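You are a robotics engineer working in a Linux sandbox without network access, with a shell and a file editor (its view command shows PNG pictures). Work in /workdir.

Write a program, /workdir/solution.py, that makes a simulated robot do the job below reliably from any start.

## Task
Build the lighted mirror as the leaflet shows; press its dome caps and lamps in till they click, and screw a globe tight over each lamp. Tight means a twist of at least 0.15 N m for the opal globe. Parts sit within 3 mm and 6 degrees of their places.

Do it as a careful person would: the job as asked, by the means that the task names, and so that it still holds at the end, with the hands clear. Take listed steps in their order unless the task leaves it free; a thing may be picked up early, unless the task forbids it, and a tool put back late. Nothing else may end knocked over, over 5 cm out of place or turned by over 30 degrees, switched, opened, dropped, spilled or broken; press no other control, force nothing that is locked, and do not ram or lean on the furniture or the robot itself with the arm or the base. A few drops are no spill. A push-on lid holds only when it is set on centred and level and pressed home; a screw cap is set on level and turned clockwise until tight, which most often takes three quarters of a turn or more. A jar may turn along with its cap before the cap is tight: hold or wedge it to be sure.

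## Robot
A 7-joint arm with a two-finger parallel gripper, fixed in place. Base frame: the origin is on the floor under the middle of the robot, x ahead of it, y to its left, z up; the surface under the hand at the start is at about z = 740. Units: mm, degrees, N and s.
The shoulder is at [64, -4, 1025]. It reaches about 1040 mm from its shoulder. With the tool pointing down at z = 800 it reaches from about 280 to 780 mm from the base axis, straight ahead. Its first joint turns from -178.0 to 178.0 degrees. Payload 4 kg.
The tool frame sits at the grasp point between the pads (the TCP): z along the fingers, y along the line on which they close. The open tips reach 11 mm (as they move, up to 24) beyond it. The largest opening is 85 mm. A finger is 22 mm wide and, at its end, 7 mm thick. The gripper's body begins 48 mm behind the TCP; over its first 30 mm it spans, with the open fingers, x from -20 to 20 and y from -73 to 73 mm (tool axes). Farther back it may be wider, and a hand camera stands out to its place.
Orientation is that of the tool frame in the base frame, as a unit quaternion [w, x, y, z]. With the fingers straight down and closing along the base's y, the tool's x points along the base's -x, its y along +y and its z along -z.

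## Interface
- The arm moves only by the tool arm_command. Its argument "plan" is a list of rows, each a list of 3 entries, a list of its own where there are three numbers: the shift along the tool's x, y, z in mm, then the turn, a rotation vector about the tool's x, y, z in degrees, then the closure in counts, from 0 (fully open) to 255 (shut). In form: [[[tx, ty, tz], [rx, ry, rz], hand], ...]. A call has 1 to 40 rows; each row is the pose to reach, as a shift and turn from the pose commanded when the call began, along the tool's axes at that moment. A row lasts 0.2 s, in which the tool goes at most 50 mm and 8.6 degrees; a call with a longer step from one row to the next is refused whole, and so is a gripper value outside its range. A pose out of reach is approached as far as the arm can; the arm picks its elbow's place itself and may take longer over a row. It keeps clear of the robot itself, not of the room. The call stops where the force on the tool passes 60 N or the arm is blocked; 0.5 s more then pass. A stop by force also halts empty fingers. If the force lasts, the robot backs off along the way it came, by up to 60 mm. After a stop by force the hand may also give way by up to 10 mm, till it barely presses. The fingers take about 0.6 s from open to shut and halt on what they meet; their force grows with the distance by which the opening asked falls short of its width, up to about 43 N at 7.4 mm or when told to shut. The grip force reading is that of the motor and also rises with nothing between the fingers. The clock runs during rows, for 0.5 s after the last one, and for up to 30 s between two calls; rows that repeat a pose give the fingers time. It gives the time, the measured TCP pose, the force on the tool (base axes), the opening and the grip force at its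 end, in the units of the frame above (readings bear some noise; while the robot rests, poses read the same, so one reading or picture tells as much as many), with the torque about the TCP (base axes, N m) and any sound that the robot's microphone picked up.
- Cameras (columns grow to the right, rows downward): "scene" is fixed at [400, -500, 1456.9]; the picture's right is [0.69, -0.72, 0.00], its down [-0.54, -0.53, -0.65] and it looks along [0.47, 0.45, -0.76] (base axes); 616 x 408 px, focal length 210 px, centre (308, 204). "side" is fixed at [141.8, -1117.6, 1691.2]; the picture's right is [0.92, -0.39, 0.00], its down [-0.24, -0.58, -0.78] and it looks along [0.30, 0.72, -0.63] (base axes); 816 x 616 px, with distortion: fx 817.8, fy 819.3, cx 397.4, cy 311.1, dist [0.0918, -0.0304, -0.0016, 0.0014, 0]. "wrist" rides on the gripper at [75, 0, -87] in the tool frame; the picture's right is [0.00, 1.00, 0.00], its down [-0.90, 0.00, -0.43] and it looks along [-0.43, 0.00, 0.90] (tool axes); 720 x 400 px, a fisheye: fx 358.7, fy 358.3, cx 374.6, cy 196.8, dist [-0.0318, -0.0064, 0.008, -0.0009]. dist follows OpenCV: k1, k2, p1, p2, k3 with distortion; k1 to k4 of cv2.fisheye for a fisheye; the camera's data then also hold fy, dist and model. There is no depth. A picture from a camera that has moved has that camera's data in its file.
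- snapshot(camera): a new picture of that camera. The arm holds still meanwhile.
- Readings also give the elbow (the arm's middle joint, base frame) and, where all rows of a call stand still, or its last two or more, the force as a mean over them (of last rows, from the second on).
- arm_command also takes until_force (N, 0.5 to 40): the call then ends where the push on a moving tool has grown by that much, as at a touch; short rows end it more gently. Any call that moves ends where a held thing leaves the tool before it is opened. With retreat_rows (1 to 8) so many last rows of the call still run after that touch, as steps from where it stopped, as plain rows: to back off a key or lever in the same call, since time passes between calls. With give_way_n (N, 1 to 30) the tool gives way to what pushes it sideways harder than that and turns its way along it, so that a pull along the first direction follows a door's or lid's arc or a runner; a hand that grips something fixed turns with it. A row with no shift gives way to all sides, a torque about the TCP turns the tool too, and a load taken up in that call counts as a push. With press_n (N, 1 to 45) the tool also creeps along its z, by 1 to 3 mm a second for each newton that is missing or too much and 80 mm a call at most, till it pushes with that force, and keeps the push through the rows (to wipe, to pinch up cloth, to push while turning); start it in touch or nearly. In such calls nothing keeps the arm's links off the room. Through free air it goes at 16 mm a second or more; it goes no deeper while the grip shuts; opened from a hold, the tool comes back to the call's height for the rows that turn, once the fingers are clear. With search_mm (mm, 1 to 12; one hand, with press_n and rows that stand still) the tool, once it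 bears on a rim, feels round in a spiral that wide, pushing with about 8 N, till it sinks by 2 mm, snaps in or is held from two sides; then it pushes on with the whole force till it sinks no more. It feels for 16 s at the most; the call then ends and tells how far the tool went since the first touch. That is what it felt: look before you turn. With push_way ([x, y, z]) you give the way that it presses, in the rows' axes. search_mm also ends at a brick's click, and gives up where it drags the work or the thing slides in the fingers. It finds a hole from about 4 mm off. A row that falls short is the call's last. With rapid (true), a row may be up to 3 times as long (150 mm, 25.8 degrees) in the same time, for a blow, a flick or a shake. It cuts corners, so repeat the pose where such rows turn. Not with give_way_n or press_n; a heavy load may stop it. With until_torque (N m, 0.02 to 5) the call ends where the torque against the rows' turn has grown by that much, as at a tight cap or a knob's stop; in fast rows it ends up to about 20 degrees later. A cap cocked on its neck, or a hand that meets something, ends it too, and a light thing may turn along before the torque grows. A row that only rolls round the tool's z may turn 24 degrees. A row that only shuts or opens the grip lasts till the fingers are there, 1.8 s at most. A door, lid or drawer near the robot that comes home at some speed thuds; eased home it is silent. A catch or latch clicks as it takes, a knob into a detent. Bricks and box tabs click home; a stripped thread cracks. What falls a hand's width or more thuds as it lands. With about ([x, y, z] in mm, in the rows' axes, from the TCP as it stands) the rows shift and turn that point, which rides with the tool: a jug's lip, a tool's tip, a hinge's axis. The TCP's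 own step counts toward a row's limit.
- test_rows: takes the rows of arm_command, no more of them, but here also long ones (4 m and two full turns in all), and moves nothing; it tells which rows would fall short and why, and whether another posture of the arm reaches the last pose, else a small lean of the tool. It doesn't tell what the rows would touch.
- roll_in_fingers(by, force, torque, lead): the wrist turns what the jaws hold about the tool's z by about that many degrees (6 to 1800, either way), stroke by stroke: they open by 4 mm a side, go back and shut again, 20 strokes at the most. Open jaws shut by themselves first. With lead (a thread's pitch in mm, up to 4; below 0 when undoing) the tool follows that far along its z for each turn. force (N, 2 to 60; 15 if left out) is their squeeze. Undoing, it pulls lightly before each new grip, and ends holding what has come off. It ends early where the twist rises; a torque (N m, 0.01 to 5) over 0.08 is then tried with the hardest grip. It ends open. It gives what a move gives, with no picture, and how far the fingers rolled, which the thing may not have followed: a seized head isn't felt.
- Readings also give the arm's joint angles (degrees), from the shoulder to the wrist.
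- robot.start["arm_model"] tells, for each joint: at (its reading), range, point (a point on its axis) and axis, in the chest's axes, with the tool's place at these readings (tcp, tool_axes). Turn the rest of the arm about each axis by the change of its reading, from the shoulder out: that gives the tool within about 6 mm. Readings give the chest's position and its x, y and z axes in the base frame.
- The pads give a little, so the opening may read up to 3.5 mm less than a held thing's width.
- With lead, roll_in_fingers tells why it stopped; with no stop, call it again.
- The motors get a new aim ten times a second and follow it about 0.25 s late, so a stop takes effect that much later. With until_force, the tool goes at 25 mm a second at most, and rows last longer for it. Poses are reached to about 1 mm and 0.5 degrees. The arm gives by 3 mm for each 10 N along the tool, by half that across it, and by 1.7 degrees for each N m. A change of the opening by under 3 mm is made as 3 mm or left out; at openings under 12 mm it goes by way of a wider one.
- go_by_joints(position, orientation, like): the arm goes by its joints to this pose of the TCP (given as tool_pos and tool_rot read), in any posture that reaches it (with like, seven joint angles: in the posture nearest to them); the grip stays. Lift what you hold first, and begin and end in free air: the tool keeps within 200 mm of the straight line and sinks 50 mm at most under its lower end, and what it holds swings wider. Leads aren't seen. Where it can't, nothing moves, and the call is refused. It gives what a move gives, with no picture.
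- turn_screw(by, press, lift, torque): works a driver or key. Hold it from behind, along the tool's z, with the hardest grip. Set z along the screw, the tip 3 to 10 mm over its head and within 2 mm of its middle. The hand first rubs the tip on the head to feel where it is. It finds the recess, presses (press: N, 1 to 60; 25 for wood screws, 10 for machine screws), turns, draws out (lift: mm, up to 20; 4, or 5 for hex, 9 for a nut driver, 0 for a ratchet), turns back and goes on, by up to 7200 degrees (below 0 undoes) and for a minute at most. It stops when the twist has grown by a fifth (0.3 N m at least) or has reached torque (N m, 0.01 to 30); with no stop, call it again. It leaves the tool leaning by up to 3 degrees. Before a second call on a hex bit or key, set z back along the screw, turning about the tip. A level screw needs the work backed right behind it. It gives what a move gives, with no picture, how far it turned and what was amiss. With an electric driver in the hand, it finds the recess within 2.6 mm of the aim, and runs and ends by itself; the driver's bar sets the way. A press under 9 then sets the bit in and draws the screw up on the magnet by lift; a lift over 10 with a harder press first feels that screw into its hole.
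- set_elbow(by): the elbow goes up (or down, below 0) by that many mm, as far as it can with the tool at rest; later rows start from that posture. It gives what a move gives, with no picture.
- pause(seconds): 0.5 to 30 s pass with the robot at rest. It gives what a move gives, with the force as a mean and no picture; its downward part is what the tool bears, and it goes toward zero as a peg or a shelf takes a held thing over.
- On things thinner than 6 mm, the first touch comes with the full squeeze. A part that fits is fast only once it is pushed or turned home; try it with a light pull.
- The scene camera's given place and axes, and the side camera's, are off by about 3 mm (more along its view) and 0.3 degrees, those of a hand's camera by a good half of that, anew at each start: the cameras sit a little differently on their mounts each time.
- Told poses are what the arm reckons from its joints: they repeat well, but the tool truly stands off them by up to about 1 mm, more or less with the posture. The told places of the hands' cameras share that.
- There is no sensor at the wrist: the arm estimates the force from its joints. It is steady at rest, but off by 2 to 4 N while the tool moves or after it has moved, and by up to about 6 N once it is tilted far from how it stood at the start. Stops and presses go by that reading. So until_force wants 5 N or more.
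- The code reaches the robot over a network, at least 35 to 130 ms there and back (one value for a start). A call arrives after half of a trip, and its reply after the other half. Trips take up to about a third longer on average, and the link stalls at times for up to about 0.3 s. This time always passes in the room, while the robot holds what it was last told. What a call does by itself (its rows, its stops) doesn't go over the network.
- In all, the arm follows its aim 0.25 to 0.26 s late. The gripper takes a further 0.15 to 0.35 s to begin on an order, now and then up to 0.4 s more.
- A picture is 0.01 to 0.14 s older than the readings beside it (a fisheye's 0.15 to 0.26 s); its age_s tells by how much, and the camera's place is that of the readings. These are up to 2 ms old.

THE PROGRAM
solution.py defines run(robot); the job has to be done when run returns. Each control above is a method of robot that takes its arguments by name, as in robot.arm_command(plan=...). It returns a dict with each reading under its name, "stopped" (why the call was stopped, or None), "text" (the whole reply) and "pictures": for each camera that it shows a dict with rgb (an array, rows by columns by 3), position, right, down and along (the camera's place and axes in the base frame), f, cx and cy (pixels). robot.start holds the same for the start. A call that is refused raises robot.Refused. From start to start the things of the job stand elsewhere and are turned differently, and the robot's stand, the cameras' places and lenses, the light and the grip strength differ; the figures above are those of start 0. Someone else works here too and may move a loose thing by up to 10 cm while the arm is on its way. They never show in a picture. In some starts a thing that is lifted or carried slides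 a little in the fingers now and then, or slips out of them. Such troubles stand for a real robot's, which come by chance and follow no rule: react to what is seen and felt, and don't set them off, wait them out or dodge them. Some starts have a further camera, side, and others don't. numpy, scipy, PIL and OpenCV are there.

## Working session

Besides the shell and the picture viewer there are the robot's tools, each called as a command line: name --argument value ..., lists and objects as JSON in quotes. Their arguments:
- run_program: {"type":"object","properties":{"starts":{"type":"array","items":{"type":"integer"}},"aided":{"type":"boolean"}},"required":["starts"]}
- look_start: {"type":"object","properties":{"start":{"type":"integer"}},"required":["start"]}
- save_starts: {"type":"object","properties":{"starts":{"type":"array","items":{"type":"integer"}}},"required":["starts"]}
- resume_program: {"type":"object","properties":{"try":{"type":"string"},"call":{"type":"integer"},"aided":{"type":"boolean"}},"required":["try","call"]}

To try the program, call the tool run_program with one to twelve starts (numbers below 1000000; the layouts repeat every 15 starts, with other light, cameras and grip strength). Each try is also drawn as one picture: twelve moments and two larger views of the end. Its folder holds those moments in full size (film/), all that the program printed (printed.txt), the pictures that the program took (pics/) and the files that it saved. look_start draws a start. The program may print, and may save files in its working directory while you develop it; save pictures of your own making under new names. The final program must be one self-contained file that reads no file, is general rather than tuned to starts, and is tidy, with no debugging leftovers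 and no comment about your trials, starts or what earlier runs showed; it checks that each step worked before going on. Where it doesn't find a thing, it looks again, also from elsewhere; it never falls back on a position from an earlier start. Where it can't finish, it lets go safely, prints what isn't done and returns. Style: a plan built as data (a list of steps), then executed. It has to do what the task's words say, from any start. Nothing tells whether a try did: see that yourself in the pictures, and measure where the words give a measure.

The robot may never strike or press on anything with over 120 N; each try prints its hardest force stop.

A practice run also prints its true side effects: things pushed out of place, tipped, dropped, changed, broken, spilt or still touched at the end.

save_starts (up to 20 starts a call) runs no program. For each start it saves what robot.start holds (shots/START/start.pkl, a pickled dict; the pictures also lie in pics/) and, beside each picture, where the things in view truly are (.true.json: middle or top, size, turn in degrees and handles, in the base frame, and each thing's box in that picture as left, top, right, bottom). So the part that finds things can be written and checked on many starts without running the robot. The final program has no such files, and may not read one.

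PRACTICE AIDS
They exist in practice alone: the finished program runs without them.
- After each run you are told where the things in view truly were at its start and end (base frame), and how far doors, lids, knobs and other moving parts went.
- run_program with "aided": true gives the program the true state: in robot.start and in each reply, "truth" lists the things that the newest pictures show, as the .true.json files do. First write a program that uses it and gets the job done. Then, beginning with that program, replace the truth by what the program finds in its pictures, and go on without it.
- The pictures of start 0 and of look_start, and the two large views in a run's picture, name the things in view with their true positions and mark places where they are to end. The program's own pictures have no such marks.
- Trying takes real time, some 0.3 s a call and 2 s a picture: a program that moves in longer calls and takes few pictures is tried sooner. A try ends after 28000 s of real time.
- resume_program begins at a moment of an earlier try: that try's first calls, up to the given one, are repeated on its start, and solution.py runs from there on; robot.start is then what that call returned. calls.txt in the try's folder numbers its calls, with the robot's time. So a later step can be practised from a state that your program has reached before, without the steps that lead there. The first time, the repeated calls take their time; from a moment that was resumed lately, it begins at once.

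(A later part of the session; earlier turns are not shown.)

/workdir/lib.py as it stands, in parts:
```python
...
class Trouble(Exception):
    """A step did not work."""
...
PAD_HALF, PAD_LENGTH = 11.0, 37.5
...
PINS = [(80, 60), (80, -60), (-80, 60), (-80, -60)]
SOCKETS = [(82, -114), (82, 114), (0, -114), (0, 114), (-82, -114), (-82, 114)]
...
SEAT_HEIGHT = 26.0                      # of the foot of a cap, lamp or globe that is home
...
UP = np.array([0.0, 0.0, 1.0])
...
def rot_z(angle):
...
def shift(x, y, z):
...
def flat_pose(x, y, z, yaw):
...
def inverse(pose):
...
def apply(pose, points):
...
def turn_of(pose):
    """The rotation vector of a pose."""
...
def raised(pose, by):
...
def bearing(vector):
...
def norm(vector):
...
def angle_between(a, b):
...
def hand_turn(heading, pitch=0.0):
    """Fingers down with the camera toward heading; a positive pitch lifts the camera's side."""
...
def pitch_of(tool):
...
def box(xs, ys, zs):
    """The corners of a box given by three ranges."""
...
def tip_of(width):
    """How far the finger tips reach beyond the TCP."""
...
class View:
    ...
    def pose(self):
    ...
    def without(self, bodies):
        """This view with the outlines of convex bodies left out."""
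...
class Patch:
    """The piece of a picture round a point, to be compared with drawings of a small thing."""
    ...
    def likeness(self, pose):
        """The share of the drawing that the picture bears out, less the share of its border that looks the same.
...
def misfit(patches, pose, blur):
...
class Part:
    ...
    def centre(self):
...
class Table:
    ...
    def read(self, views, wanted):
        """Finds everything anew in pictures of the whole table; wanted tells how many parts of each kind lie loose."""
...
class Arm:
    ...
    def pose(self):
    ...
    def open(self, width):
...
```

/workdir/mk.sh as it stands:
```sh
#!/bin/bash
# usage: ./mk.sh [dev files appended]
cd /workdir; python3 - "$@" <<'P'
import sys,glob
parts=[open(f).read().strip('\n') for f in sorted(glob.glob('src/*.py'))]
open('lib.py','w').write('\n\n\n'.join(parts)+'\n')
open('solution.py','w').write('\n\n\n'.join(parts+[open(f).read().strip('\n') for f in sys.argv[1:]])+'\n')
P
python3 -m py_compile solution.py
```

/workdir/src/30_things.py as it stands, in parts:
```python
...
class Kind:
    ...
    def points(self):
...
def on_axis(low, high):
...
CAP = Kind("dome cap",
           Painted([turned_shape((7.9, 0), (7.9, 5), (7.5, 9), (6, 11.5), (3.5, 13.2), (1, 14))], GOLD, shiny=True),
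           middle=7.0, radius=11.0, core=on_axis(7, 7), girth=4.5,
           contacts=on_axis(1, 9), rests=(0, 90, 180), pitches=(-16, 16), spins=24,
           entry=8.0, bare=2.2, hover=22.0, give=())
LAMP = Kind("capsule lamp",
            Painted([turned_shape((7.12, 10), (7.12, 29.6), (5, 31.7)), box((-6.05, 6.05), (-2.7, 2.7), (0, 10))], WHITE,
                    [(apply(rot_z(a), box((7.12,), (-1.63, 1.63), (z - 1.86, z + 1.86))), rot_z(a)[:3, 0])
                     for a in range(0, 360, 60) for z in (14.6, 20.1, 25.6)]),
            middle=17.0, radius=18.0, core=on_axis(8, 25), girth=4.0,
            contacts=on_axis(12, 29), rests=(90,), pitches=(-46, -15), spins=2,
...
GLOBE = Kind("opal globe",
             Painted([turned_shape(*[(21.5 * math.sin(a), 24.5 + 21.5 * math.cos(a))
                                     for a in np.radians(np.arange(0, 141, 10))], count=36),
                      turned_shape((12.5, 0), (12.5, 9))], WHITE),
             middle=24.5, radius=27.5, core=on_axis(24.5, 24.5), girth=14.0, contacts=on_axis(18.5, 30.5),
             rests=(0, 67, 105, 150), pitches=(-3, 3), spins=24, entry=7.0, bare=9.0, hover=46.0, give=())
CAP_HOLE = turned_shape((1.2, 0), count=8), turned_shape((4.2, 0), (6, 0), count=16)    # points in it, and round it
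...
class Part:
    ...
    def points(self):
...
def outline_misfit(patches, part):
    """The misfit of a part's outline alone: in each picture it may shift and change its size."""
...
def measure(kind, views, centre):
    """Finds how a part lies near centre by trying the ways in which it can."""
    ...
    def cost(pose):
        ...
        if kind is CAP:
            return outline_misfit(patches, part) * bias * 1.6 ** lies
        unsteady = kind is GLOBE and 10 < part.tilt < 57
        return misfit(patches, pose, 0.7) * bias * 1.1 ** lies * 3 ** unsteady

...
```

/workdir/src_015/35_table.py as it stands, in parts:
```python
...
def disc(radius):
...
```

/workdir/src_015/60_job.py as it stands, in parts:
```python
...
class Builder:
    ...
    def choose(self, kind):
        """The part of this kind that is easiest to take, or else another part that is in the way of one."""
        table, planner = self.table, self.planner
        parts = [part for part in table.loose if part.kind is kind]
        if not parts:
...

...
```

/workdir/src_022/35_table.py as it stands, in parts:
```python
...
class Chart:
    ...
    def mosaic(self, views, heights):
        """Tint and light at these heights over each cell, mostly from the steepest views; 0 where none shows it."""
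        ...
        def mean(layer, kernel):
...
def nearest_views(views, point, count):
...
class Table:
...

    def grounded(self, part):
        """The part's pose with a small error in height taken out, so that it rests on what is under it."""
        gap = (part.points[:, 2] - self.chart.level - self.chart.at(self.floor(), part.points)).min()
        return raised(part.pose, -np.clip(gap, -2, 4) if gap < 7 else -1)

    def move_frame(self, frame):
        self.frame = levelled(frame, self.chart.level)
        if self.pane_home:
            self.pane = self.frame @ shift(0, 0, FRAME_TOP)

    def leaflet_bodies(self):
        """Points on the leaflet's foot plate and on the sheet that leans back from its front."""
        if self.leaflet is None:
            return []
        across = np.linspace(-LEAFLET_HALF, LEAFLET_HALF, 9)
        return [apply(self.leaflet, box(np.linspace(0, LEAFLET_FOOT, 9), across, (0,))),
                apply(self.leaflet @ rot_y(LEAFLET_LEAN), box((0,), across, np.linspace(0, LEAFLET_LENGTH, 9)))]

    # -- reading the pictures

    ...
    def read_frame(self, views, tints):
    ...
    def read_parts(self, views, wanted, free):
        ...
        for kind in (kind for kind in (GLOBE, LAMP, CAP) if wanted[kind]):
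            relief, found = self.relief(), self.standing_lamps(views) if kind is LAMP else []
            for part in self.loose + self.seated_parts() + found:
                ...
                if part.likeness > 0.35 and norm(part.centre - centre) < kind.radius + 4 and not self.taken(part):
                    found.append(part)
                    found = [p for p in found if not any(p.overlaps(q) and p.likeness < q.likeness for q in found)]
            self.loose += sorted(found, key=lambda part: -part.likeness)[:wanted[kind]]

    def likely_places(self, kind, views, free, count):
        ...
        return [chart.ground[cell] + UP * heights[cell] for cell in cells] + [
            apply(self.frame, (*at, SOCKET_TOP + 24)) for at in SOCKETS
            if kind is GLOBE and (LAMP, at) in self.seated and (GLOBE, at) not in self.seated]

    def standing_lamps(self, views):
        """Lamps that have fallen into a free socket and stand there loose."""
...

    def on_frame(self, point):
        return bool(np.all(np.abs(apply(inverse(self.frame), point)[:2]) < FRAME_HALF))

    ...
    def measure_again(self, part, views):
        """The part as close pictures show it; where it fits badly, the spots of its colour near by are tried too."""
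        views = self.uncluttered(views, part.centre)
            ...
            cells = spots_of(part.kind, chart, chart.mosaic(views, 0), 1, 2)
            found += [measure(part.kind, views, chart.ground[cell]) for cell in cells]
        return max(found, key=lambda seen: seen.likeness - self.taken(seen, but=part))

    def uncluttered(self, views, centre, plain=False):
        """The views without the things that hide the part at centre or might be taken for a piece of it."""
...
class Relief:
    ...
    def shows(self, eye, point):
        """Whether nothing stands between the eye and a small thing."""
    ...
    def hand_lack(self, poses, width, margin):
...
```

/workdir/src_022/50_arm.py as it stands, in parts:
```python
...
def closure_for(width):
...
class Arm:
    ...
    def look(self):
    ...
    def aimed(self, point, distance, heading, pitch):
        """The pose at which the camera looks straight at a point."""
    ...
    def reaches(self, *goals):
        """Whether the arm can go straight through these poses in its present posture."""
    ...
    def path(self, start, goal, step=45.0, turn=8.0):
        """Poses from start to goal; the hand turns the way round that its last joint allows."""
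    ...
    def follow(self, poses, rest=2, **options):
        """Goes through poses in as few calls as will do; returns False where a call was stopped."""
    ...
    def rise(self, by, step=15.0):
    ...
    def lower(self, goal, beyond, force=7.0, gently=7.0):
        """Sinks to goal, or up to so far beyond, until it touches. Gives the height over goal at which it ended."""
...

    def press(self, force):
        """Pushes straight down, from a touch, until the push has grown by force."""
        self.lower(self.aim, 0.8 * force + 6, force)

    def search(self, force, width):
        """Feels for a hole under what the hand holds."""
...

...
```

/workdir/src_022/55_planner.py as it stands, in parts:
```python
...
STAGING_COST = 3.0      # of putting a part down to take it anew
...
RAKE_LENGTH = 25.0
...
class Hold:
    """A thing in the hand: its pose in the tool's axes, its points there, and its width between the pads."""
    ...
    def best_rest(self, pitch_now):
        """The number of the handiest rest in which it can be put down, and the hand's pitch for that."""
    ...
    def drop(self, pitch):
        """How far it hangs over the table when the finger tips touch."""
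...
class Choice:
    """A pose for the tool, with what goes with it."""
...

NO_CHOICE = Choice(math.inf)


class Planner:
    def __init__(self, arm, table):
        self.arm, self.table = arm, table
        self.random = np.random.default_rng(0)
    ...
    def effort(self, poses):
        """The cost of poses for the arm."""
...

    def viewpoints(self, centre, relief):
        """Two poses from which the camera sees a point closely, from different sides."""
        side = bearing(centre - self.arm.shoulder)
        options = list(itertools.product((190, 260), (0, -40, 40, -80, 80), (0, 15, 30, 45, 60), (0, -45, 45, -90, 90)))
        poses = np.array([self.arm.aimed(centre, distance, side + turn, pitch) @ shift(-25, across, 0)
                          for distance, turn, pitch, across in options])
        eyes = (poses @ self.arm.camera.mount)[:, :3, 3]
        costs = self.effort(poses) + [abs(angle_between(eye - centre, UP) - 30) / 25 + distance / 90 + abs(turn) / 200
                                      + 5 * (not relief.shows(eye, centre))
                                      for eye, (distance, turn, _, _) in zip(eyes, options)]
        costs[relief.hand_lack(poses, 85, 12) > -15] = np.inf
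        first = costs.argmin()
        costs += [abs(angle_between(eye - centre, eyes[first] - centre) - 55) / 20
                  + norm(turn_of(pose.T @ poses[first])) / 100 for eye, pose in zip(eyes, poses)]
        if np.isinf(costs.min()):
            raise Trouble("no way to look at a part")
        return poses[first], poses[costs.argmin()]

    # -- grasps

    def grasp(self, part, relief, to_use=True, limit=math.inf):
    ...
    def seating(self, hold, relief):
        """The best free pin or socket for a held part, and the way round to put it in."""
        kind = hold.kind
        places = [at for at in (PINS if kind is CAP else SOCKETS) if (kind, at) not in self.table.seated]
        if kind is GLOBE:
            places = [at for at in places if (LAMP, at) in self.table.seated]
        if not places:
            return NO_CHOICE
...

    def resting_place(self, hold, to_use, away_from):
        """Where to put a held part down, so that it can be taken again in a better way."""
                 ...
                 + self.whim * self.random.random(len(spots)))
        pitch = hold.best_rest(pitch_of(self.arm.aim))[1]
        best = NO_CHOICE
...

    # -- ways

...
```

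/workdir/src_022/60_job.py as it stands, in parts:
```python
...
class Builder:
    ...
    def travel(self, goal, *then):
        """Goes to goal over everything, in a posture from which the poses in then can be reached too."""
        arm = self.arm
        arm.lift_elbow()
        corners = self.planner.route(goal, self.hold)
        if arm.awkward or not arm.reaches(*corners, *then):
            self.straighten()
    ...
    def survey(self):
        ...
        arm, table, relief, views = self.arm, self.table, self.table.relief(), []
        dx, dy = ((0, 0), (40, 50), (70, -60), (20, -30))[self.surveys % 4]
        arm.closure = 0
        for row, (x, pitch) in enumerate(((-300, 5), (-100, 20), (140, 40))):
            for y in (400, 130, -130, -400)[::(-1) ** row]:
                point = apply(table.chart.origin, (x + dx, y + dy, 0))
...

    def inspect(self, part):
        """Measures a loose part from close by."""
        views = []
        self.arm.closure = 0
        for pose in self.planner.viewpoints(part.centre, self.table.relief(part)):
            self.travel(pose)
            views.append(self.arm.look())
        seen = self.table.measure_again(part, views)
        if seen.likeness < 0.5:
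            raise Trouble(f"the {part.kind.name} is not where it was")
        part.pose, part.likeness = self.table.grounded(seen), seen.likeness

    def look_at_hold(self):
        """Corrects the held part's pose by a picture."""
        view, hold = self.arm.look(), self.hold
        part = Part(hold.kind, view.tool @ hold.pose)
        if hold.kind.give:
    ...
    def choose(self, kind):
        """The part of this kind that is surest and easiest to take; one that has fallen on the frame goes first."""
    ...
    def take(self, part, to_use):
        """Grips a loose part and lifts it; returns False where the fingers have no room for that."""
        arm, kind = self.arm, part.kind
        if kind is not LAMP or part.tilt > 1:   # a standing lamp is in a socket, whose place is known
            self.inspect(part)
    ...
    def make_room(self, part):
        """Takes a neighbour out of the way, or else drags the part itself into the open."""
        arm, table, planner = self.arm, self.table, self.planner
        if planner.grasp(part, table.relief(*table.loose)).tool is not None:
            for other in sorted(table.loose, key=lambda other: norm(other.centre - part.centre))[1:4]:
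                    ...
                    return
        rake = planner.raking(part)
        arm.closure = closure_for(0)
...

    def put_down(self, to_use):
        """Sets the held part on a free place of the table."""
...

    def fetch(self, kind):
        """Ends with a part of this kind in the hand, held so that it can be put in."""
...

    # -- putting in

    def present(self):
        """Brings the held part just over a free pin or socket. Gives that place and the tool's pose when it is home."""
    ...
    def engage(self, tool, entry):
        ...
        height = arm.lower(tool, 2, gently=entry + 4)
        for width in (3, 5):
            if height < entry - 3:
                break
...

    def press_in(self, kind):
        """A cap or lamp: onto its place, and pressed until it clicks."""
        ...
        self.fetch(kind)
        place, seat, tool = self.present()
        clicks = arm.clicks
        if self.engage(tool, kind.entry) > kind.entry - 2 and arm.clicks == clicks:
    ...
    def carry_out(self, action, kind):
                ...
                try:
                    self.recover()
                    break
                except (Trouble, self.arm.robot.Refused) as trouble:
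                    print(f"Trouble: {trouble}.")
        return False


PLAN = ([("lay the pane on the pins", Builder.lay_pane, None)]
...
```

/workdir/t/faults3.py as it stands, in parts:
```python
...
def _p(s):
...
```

View /workdir/v/a.png

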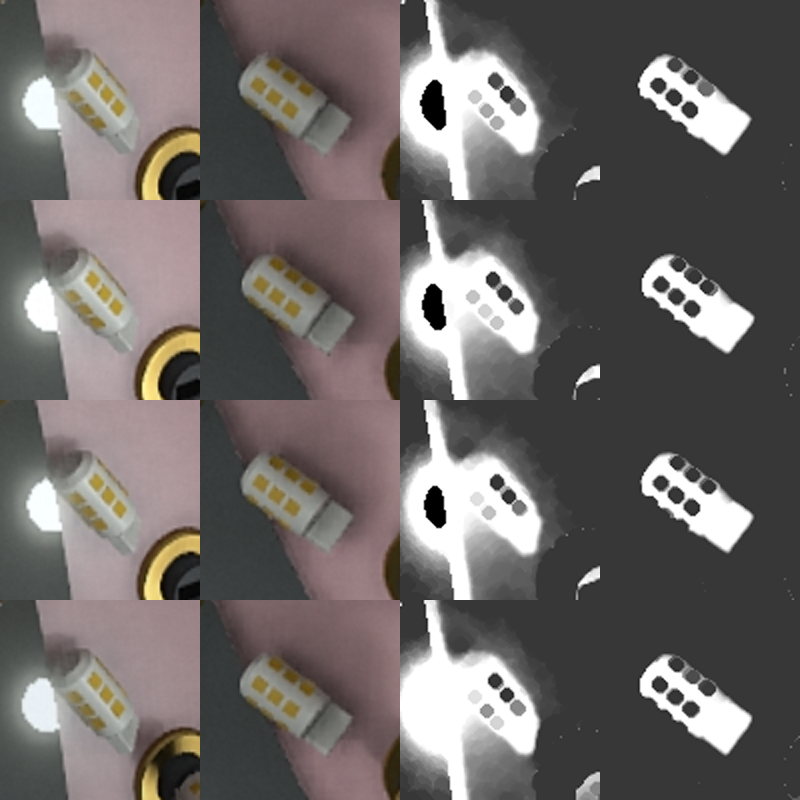

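```bash
cd /workdir && cat > t/e.py <<'E'
from t.ed import *
f='src/30_things.py'
sub(f,'''            return outline_misfit(patches, part) * bias * 1.6 ** lies
''','''            return (outline_misfit(patches, part) + 0.3 * misfit(patches, pose, 0.7)) * bias * 1.45 ** lies
''')
sub(f,'''girth=14.0, contacts=on_axis(18.5, 30.5),
''','''girth=14.0, contacts=None,
''')
f='src/35_table.py'
between(f,'    def grounded','    def move_frame','''    def grounded(self, part):
        """The part's pose with an error in height taken out, so that it rests on what is under it."""
        floor, heights = self.floor(), part.points[:, 2] - self.chart.level
        gap = (heights - self.chart.at(floor, part.points)).min()
        sunk = (self.chart.at(cv2.erode(floor, disc(2)), part.points) - heights).max()
        return raised(part.pose, max(-np.clip(gap, -2, 4) if gap < 7 else -1, sunk))

    def free_places(self, kind):
        """The pins or sockets that are ready for a part of this kind."""
        return [at for at in (PINS if kind is CAP else SOCKETS) if self.pane_home and (kind, at) not in self.seated
                and (kind is not GLOBE or (LAMP, at) in self.seated)]

    def place_under(self, part):
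        """The free pin or socket on which a cap or lamp stands, if any."""
        foot = apply(inverse(self.frame), part.pose[:3, 3])[:2]
        places = self.free_places(part.kind) if part.kind is not GLOBE and part.tilt < 20 else []
        return next((at for at in places if norm(foot - at) < 5), None)

''')
sub(f,"self.standing_lamps(views) if kind is LAMP else []","self.standing(kind, views) if kind is not GLOBE else []")
sub(f,'''                    found.append(part)
''','''                    found.append(Part(kind, self.grounded(part), part.likeness))
''')
sub(f,'''            apply(self.frame, (*at, SOCKET_TOP + 24)) for at in SOCKETS
            if kind is GLOBE and (LAMP, at) in self.seated and (GLOBE, at) not in self.seated]''','''            apply(self.frame, (*at, SOCKET_TOP + 24)) for at in self.free_places(kind) if kind is GLOBE]''')
between(f,'    def standing_lamps','    def on_frame','''    def standing(self, kind, views):
        """Caps or lamps that have fallen onto a free pin or into a free socket, and stand there loose."""
        parts = [Part(kind, self.frame @ flat_pose(*at, SEAT_HEIGHT + (3 if kind is LAMP else 1), 90))
                 for at in self.free_places(kind)]
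        for part in parts:
            seeing = self.uncluttered(nearest_views(views, part.centre, 3), part.centre)
            part.likeness = sum(Patch(view, kind.look, part.centre, kind.radius + 12).likeness(part.pose)
                                for view in seeing) / 3
        return [part for part in parts if part.likeness > 0.7]

''')
sub(f,'''        """The part as close pictures show it; where it fits badly, the spots of its colour near by are tried too."""''','''        """The part as close pictures show it.

        Where it fits badly, the spots of its colour near by are tried too, and each picture is left out once.
        """''')
sub(f,'''            found += [measure(part.kind, views, chart.ground[cell]) for cell in cells]
''','''            found += [measure(part.kind, views, chart.ground[cell]) for cell in cells]
            found += [measure(part.kind, pair, part.centre) for pair in itertools.combinations(views, 2) if views[2:]]
''')
E
python -m t.e; ./mk.sh; cat > t/m18.py <<'E'
from t.m9 import *
for r in sys.argv[1:]:
    d='runs/022_start'+r
    for k in range(1,min(len(surveys(d)),4)):
        T,vs,w=later(d,k)
        if not w[CAP]: continue
        vs=[v.without(T.leaflet_bodies()) for v in vs]; T.read_frame(vs,T.chart.mosaic(vs,20)); s=''
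        tr=[apply(inverse(T.frame),t['centre']) for v in vs for t in v.truth if t['name'].endswith('cap') or 'dome' in t['name']]
        for at in T.free_places(CAP):
            p=Part(CAP,T.frame@flat_pose(*at,27,90)); seeing=T.uncluttered(nearest_views(vs,p.centre,3),p.centre)
            s+=' %s%s'%('*' if min(norm(x[:2]-at) for x in tr)<4 else '',np.array([Patch(v,CAP.look,p.centre,23).likeness(p.pose) for v in seeing]).round(2))
        print(r,k,s,flush=True)
E
(timeout 570 python -m t.m18 46 47 48 50 52 > v/o0 2>&1 & timeout 570 python -m t.m18 54 55 56 57 58 59 > v/o1 2>&1; wait); cat v/o0 v/o1
```

```text
46 1  [0.   0.   0.02] [0. 0. 0.] [0. 0. 0.] [0. 0. 0.]
46 2  *[0.88 0.58 0.91] [0. 0. 0.] [0. 0. 0.] [0. 0. 0.]
46 3  [0. 0. 0.] [0. 0. 0.] [-0.01 -0.02  0.  ]
47 1  *[0.99 0.28 0.39] [0. 0. 0.] [0. 0. 0.] [0. 0. 0.]
47 2  *[0.64 0.31 0.83] [0. 0. 0.] [0. 0. 0.] [0. 0. 0.]
47 3  *[1.   0.64 0.46] [0. 0. 0.] [0. 0. 0.] [0. 0. 0.]
48 1 
48 2  *[0.86 0.35 1.  ] [0. 0. 0.] [0. 0. 0.] [0. 0. 0.]
50 1  *[0.94 0.45 0.52] [0. 0. 0.] [0. 0. 0.] [0. 0. 0.]
50 2  *[0.74 0.27 0.92] [0. 0. 0.]
50 3  [0. 0. 0.]
52 1  *[0.92 0.91 0.  ] [0. 0. 0.] [0. 0. 0.] [0. 0. 0.]
52 2  *[0.67 0.69 1.  ] [0. 0. 0.] [0. 0. 0.]
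54 1  *[0.92 0.3  0.29] [0. 0. 0.] [0. 0. 0.] [0. 0. 0.]
54 2  *[0.78 0.34 0.88]
54 3  *[0.97 0.63 0.66]
55 1  [0. 0. 0.] [0. 0. 0.] [0. 0. 0.] [0. 0. 0.]
55 2  *[0.71 0.67 1.  ] [0. 0. 0.] [0. 0. 0.] [0. 0. 0.]
55 3  [0. 0. 0.] [0. 0. 0.]
56 1  *[0.94 0.   0.  ] [0. 0. 0.] [0. 0. 0.] [0. 0. 0.]
56 2  *[0.73 0.98 1.  ] [0. 0. 0.] [0. 0. 0.] [0. 0. 0.]
56 3  *[1.   0.45 0.39] [0.   0.02 0.  ] [0. 0. 0.] [0. 0. 0.]
57 1  *[0.85 0.4  0.38] [0. 0. 0.] [0. 0. 0.] [0. 0. 0.]
57 2  *[0.71 0.27 0.89] [0. 0. 0.]
58 1  *[0.99 0.   0.  ] [0. 0. 0.] [0. 0. 0.] [0. 0. 0.]
58 2  *[0.87 0.75 0.98] [0.   0.24 0.1 ] [0. 0. 0.] [0. 0. 0.]
58 3  *[1.   0.58 0.5 ] [0. 0. 0.] [0. 0. 0.] [0. 0. 0.]
59 1  [0. 0. 0.] [0. 0. 0.] [0. 0. 0.] [0. 0. 0.]
59 2  *[0.69 0.52 0.9 ] [0. 0. 0.] [0. 0. 0.] [0. 0. 0.]
```

```bash
cd /workdir && cat > t/e.py <<'E'
from t.ed import *
f='src/35_table.py'
sub(f,'''            part.likeness = sum(Patch(view, kind.look, part.centre, kind.radius + 12).likeness(part.pose)
                                for view in seeing) / 3
''','''            shares = [Patch(view, kind.look, part.centre, kind.radius + 12).likeness(part.pose) for view in seeing]
            part.likeness = sum(shares) / 3 if kind is LAMP else max(shares, default=0)
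''')
f='src/50_arm.py'
between(f,'    def press','    def search','''    def press(self, force):
        """Pushes straight down, from a touch, up to this force."""
        self.lower(self.aim, 0.8 * force + 6, force - np.clip(self.state["force"][2], 0, force - 6))

''')
f='src/55_planner.py'
between(f,'    def viewpoints','    # -- grasps','''    def viewpoints(self, centre, relief):
        """Three poses from which the camera sees a point closely, from different sides."""
        side = bearing(centre - self.arm.shoulder)
        options = list(itertools.product((190, 260), (0, -40, 40, -80, 80), range(0, 61, 15), (0, -45, 45, -90, 90)))
        poses = np.array([self.arm.aimed(centre, distance, side + turn, pitch) @ shift(-25, across, 0)
                          for distance, turn, pitch, across in options])
        eyes = (poses @ self.arm.camera.mount)[:, :3, 3]
        costs = self.effort(poses) + [abs(angle_between(eye - centre, UP) - 30) / 25 + distance / 90 + abs(turn) / 200
                                      + 5 * (not relief.shows(eye, centre))
                                      for eye, (distance, turn, _, _) in zip(eyes, options)]
        costs[relief.hand_lack(poses, 85, 12) > -15] = np.inf
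        for _ in range(3):
            best = costs.argmin()
            if np.isinf(costs[best]):
                raise Trouble("no way to look at a part")
            yield poses[best]
            costs += [abs(angle_between(eye - centre, eyes[best] - centre) - 55) / 20
                      + norm(turn_of(pose.T @ poses[best])) / 100 for eye, pose in zip(eyes, poses)]

''')
sub(f,'''        kind = hold.kind
        places = [at for at in (PINS if kind is CAP else SOCKETS) if (kind, at) not in self.table.seated]
        if kind is GLOBE:
            places = [at for at in places if (LAMP, at) in self.table.seated]
''','''        kind, occupied = hold.kind, [self.table.place_under(part) for part in self.table.loose]
        places = [at for at in self.table.free_places(kind) if at not in occupied]
''')
between(f,'        pitch = hold.best_rest(pitch_of(self.arm.aim))[1]','    # -- ways','''        rest, pitch = hold.best_rest(pitch_of(self.arm.aim))
        for limit in ((STAGING_COST, 12) if to_use and rest == 0 else (12,)):   # first, to be ready at the next grasp
            best = NO_CHOICE
            for count, i in enumerate(np.argsort(costs)[:60]):
                if count >= 4 and best is not NO_CHOICE:
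                    break
                for heading in range(0, 360, 30):
                    turn = hand_turn(heading, pitch)
                    points = apply(turn, hold.points)
                    tool = shift(*(spots[i] - [*points[:, :2].mean(0), points[:, 2].min()])) @ turn
                    lying, tool = Part(kind, tool @ hold.pose), raised(tool, hold.drop(pitch))
                    cost = costs[i] + self.effort(tool) + self.arm.awkward * norm(turn_of(self.arm.aim.T @ tool)) / 30
                    if cost >= best.cost or relief.hand_lack(tool[None], hold.width + 14, 8)[0] > 1.5:
                        continue
                    grasp = self.grasp(lying, relief, limit=min(best.cost - cost, limit)) if to_use else Choice(0)
                    if grasp.cost < min(best.cost - cost, limit) or (limit == 12 and best is NO_CHOICE):
                        best = Choice(cost + grasp.cost, tool, hold=Hold(kind, inverse(tool) @ lying.pose, hold.width))
            if best is not NO_CHOICE:
                return best
        raise Trouble("no free place on the table")

    def touching(self, part, relief):
        """Poses in which the shut finger tips bear on a part's top, and their costs."""
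        turns = [hand_turn(heading, pitch) for heading in range(0, 360, 15) for pitch in range(0, 61, 15)]
        tips = box((-PAD_HALF + 3, PAD_HALF - 3), (0,), (tip_of(0),))
        touches = [apply(turn, tips[:1] if turn[2, 0] else tips).mean(0) for turn in turns]
        top = shift(*part.centre[:2], part.points[:, 2].max())
        poses = np.array([top @ shift(*-touch) @ turn for touch, turn in zip(touches, turns)])
        return poses, self.effort(poses) + poses[:, 2, 0] + np.where(relief.hand_lack(poses, 0, 1) > 0.5, np.inf, 0)

    def raking(self, part, angles):
        """Where to bear on a part's top, and toward which of these angles to drag it so that it can be gripped."""
        relief, best = self.table.relief(part), NO_CHOICE
        poses, costs = self.touching(part, relief)
        for angle in angles:
            way = apply(rot_z(angle), (RAKE_LENGTH, 0, 0))
            moved = Part(part.kind, shift(*way) @ part.pose)
            fall = moved.points[:, 2].min() - relief.at(moved.points).max()
            if fall < -2 or not self.table.chart.at(self.table.inland, moved.centre):
                continue
            total = costs + np.where(relief.hand_lack(shift(*way) @ poses, 0, 3) > 0.5, np.inf, 0)
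            moved.pose = raised(moved.pose, -fall)
            cost = total.min() + (relief.at(moved.points, 14).mean() - moved.points[:, 2].min()) / 3
            if cost < best.cost:
                cost += self.grasp(moved, relief, to_use=False, limit=10).cost
                best = min(best, Choice(cost, poses[total.argmin()], way=way), key=lambda c: c.cost)
        if best is NO_CHOICE:
            raise Trouble(f"no room for the fingers round the {part.kind.name}")
        return best

''')
f='src/60_job.py'
sub(f,"        if arm.awkward or not arm.reaches(*corners, *then):","        if (arm.awkward and self.hold is None) or not arm.reaches(*corners, *then):")
sub(f,'''        dx, dy = ((0, 0), (40, 50), (70, -60), (20, -30))[self.surveys % 4]
''','''        dx, dy = ((0, 0), (40, 50), (70, -60), (20, -30))[self.surveys % 4]
        if self.hold is not None:
            raise Trouble("the hand is not free")
''')
between(f,'    def inspect','    def look_at_hold','''    def inspect(self, part):
        """Measures a loose part from close by, from two sides or, where in doubt, from three."""
        views, seen = [], part
        self.arm.closure = 0
        for pose in self.planner.viewpoints(part.centre, self.table.relief(part)):
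            self.travel(pose)
            views.append(self.arm.look())
            if len(views) > 1:
                seen = self.table.measure_again(part, views)
                if seen.likeness > (0.8 if part.kind is LAMP else 0.96):
                    break
        if seen.likeness < 0.5:
            raise Trouble(f"the {part.kind.name} is not where it was")
        part.pose, part.likeness = self.table.grounded(seen), seen.likeness

''')
sub(f,"        if kind is not LAMP or part.tilt > 1:   # a standing lamp is in a socket, whose place is known","        if kind is not LAMP or self.table.place_under(part) is None:")
between(f,'''        rake = planner.raking(part)''','    def put_down','''        self.drag(part, range(0, 360, 30))

    def drag(self, part, angles):
        """Slides or rolls a part a little way under the shut finger tips, toward one of these angles."""
        arm, rake = self.arm, self.planner.raking(part, angles)
        arm.closure = closure_for(0)
        self.travel(raised(rake.tool, 30), rake.tool)
        arm.lower(rake.tool, 3, force=5)
        arm.follow(arm.path(arm.aim, shift(*rake.way - 0.5 * UP) @ arm.aim, 3.0), until_force=20)
        arm.rise(40)
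        part.pose = shift(*0.7 * rake.way) @ part.pose

''')
sub(f,"        arm, table, planner = self.arm, self.table, self.planner\n        if planner.grasp","        table, planner = self.table, self.planner\n        if planner.grasp")
between(f,'    def fetch','    # -- putting in','''    def fetch(self, part):
        """Ends with the part in the hand, held so that it can be put in."""
        for attempt in range(7):
            if not self.take(part, to_use=True):
                self.make_room(part)
            elif self.hold.ready and self.planner.seating(self.hold, self.table.relief()).tool is not None:
                return
            else:
                part = self.put_down(to_use=True)
                if part.kind is LAMP and attempt in (2, 4):     # its blade stands awkwardly: roll it over
                    self.drag(part, [bearing(part.pose[:3, 2]) + side for side in (90, -90)])
        raise Trouble(f"could not get a good hold of a {part.kind.name}")

''')
sub(f,'''        for width in (3, 5):
            if height < entry - 3:''','''        if height > entry + 4.5:
            raise Trouble("something is in the way")
        for width in (3, 5):
            if height < entry - 3:''')
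between(f,'    def press_in','        place, seat, tool = self.present()\n        clicks','''    def push_home(self, part):
        """Presses a part that has fallen into place with the shut finger tips. Gives whether it is fast then."""
        arm, table, at = self.arm, self.table, self.table.place_under(part)
        if at is None:
            return False
        seat = flat_pose(*at, SEAT_HEIGHT, 90)
        poses, costs = self.planner.touching(Part(part.kind, table.frame @ seat), table.relief(part))
        tool = poses[costs.argmin()]
        if costs.min() < math.inf:
            arm.closure = closure_for(0)
            self.travel(raised(tool, 30), tool)
            if -3 < arm.lower(tool, 5) < 6:
                arm.press(36)
            arm.rise(40)
        if arm.clicks <= len(table.seated):     # each seated part has clicked once
            return False
        table.loose.remove(part)
        table.seated[part.kind, at] = seat
        return True

    def press_in(self, kind):
        """A cap or lamp: onto its place, and pressed until it clicks."""
        arm, part = self.arm, self.choose(kind)
        if self.push_home(part):
            return
        self.fetch(part)
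''')
sub(f,'''        arm = self.arm
        self.fetch(kind)
''','''        arm = self.arm
        self.fetch(self.choose(kind))
''')
sub(f,'''                    self.recover()
                    break
                except (Trouble, self.arm.robot.Refused) as trouble:
                    print(f"Trouble: {trouble}.")
''','''                    self.recover()
                    break
                except (Trouble, self.arm.robot.Refused) as trouble:
                    print(f"Trouble: {trouble}.")
                    if self.planner is not None:
                        self.planner.whim += 1
''')
E
python -m t.e; ./mk.sh; sed -n '/def resting_place/,/def touching/p' src/55_planner.py | head -22; timeout 500 python -m t.g1 lc 022_start46
```

```text
    def resting_place(self, hold, to_use, away_from):
        """Where to put a held part down, so that it can be taken again in a better way."""
        table, chart, kind = self.table, self.table.chart, hold.kind
        relief = table.relief()
        spots = chart.ground[10::20, 10::20].reshape(-1, 3)
        spots = spots[chart.at(table.inland, spots)]
        lowest = chart.at(cv2.erode(relief.heights, disc(22)), spots)
        flat = (relief.at(spots, 44) < lowest + 1) & (lowest < chart.level + 1)
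        spots = np.column_stack([spots[:, :2], lowest])[flat]
        costs = (np.abs(np.linalg.norm((spots - self.arm.shoulder)[:, :2], axis=1) - 480) / 150
                 + np.linalg.norm(spots - away_from, axis=1) / 1500
                 + np.linalg.norm(spots - table.frame[:3, 3], axis=1) / 300 + (relief.at(spots, 90) - spots[:, 2]) / 60
                 + 3 * (np.linalg.norm(spots - away_from, axis=1) < 100) * (not to_use)
                 + self.whim * self.random.random(len(spots)))
        rest, pitch = hold.best_rest(pitch_of(self.arm.aim))
        for limit in ((STAGING_COST, 12) if to_use and rest == 0 else (12,)):   # first, to be ready at the next grasp
            best = NO_CHOICE
            for count, i in enumerate(np.argsort(costs)[:60]):
                if count >= 4 and best is not NO_CHOICE:
                    break
                for heading in range(0, 360, 30):
                    turn = hand_turn(heading, pitch)
022_start46
 lamp [-127.  298.   11.] t89 c 3.27 head 37 pitch 7 open 32 sq 1 alpha -81 rdy 0 in-tool [ 5.6 -0.  20.8] 0.2s | rest 3.53 [-164. -240.   27.] 1.0s
 lamp [ 23. 441.   7.] t89 c 1.12 head -23 pitch 44 open 32 sq 1 alpha -44 rdy 1 in-tool [-0.9  0.  25.4] 0.0s 
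 lamp [-123.  391.   12.] t98 c 3.37 head 31 pitch 7 open 32 sq 1 alpha -91 rdy 0 in-tool [ 2.5  0.  20.9] 0.1s | rest 3.40 [-159. -237.   28.] 0.9s
 lamp [-105.  429.    7.] t88 c 4.84 head 29 pitch -14 open 24 sq 1 alpha 73 rdy 0 in-tool [-3.7 -0.  24.6] 0.1s | rest 3.33 [-166. -241.   30.] 0.9s
 lamp [ 82. 323.  15.] t88 c 4.40 head 36 pitch 0 open 32 sq 1 alpha -88 rdy 0 in-tool [-2.5 -0.  23.7] 0.1s | rest 3.29 [-156. -235.   31.] 0.9s
 lamp [139. 210.   7.] t88 c 11.97 head 15 pitch 14 open 52 sq 0 alpha -72 rdy 0 in-tool [-6.2  1.3 17.6] 0.4s | rest 3.31 [-156. -235.   26.] 0.8s
e cap [  -9. -450.    7.] t0 c 1.72 head -74 pitch 14 open 34 sq 1 alpha 14 rdy 1 in-tool [-6.6  0.  20.4] 0.3s 
e cap [-210. -150.    7.] t0 c 0.63 head -119 pitch 0 open 34 sq 1 alpha 0 rdy 1 in-tool [ 1.5  0.  19.4] 0.6s 
e cap [-123. -439.    7.] t0 c 0.91 head 0 pitch 0 open 34 sq 1 alpha 0 rdy 1 in-tool [ 4.5  0.  19.4] 0.5s 
e cap [ 206. -257.    7.] t0 c 3.80 head 0 pitch 52 open 34 sq 1 alpha 52 rdy 0 in-tool [-6.4  0.  19.9] 0.3s | rest 3.11 [-155. -228.   24.] 5.5s
```

```bash
cd /workdir && cat > t/e.py <<'E'
from t.ed import *
f='src/55_planner.py'
between(f,'        rest, pitch = hold.best_rest(pitch_of(self.arm.aim))','    def touching','''        rest, pitch = hold.best_rest(pitch_of(self.arm.aim))
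        limit = STAGING_COST if rest == 0 else 12   # from its handiest rest, the next grasp is to be the last
        best = NO_CHOICE
        for count, i in enumerate(np.argsort(costs)[:60]):
            if count >= 4 and best.cost < costs[i] + 12:
                break
            for heading in range(0, 360, 30):
                turn = hand_turn(heading, pitch)
                points = apply(turn, hold.points)
                tool = shift(*(spots[i] - [*points[:, :2].mean(0), points[:, 2].min()])) @ turn
                lying, tool = Part(kind, tool @ hold.pose), raised(tool, hold.drop(pitch))
                cost = costs[i] + self.effort(tool) + self.arm.awkward * norm(turn_of(self.arm.aim.T @ tool)) / 30
                if cost < best.cost and relief.hand_lack(tool[None], hold.width + 14, 8)[0] < 1.5:
                    after = self.grasp(lying, relief, limit=min(best.cost - cost, limit)).cost if to_use else 0
                    held = Hold(kind, inverse(tool) @ lying.pose, hold.width)
                    best = min(best, Choice(cost + after + 12 * (after == limit), tool, hold=held), key=cost_of)
        if best is NO_CHOICE:
            raise Trouble("no free place on the table")
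        return best

''')
s=open(f).read().replace('key=lambda c: c.cost','key=cost_of').replace('''NO_CHOICE = Choice(math.inf)
''','''NO_CHOICE = Choice(math.inf)


def cost_of(choice):
    return choice.cost
'''); open(f,'w').write(s)
E
python -m t.e; ./mk.sh; cat > t/g6.py <<'E'
from t.g1 import *
d='runs/022_start46'; T=table(d); a=fake_arm(d); P=Planner(a,T); T.loose=[p for p in T.loose if p.kind is GLOBE]; I=inverse(T.frame)
for last,roll in (((-82,114),-64),((-82,114),64),((-82,-114),-64),((82,-114),-75),((82,-114),75)):
    T.seated={(LAMP,at):flat_pose(*at,SEAT_HEIGHT,90) for at in SOCKETS if at!=last}; T.seated.update({(CAP,at):flat_pose(*at,SEAT_HEIGHT,90) for at in PINS})
    p=Part(LAMP,LAMP.lying(apply(T.frame,(-200,440,7.1)),30,90)@rot_z(roll)); g=P.grasp(p,T.relief()); print(describe(g,T))
    if not g.hold.ready:
        a.aim=g.tool; t=time.time(); s=P.resting_place(g.hold,True,p.centre); p=Part(LAMP,s.tool@s.hold.pose); print(' rest %.2f %s %.1fs'%(s.cost,apply(I,s.tool[:3,3]).round(),time.time()-t),describe(P.grasp(p,T.relief()),T))
        r=P.raking(p,[bearing(p.pose[:3,2])+s for s in(90,-90)]); print(' rake',r.cost,r.way,pitch_of(r.tool))
E
timeout 500 python -m t.g6
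```

```text
c 3.09 head 30 pitch 0 open 32 sq 1 alpha -90 rdy 0 in-tool [ 3.5 -0.  17.9]
 rest 3.98 [-202. -238.   25.] 1.0s c 2.58 head -149 pitch 52 open 32 sq 1 alpha -37 rdy 1 in-tool [-2.7  0.  25.3]
 rake 3.0854779411764706 [-12.5   21.65   0.  ] 0.0
c 3.09 head 30 pitch 0 open 32 sq 1 alpha -90 rdy 0 in-tool [ 3.5 -0.  17.9]
 rest 3.99 [-201. -237.   25.] 0.9s c 2.36 head 60 pitch 59 open 32 sq 1 alpha -30 rdy 1 in-tool [-3.9  0.  24.7]
 rake 3.0854779411764706 [ 21.65 -12.5    0.  ] 0.0
c 3.09 head 30 pitch 0 open 32 sq 1 alpha -90 rdy 0 in-tool [ 3.5 -0.  17.9]
 rest 4.48 [-200. -237.   25.] 0.9s c 2.85 head 60 pitch 59 open 32 sq 1 alpha -30 rdy 1 in-tool [-3.9  0.  24.7]
 rake 3.0854779411764706 [ 21.65 -12.5    0.  ] 0.0
c 3.09 head 30 pitch 0 open 32 sq 1 alpha -90 rdy 0 in-tool [ 3.5 -0.  17.9]
 rest 16.63 [-200. -238.   25.] 10.0s c 3.09 head 0 pitch 0 open 32 sq 1 alpha -90 rdy 0 in-tool [ 3.5  0.  18.1]
 rake 3.0854779411764706 [  0. -25.   0.] 0.0
c 3.09 head 30 pitch 0 open 32 sq 1 alpha -90 rdy 0 in-tool [ 3.5 -0.  17.9]
 rest 3.49 [-201. -239.   25.] 0.9s c 1.86 head -119 pitch 44 open 32 sq 1 alpha -45 rdy 1 in-tool [-1.   0.  25.5]
 rake 3.0854779411764706 [-21.65  12.5    0.  ] 0.0
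```

```bash
cd /workdir && cat >> t/devjob.py <<'E'
hook(Builder,'push_home',lambda r,s,p:r and log('= pushed home',dpart(p)))
E
./mk.sh t/dev.py t/devjob.py t/faults2.py t/faults3.py && python -c "import solution"
```

```text
(no output)
```

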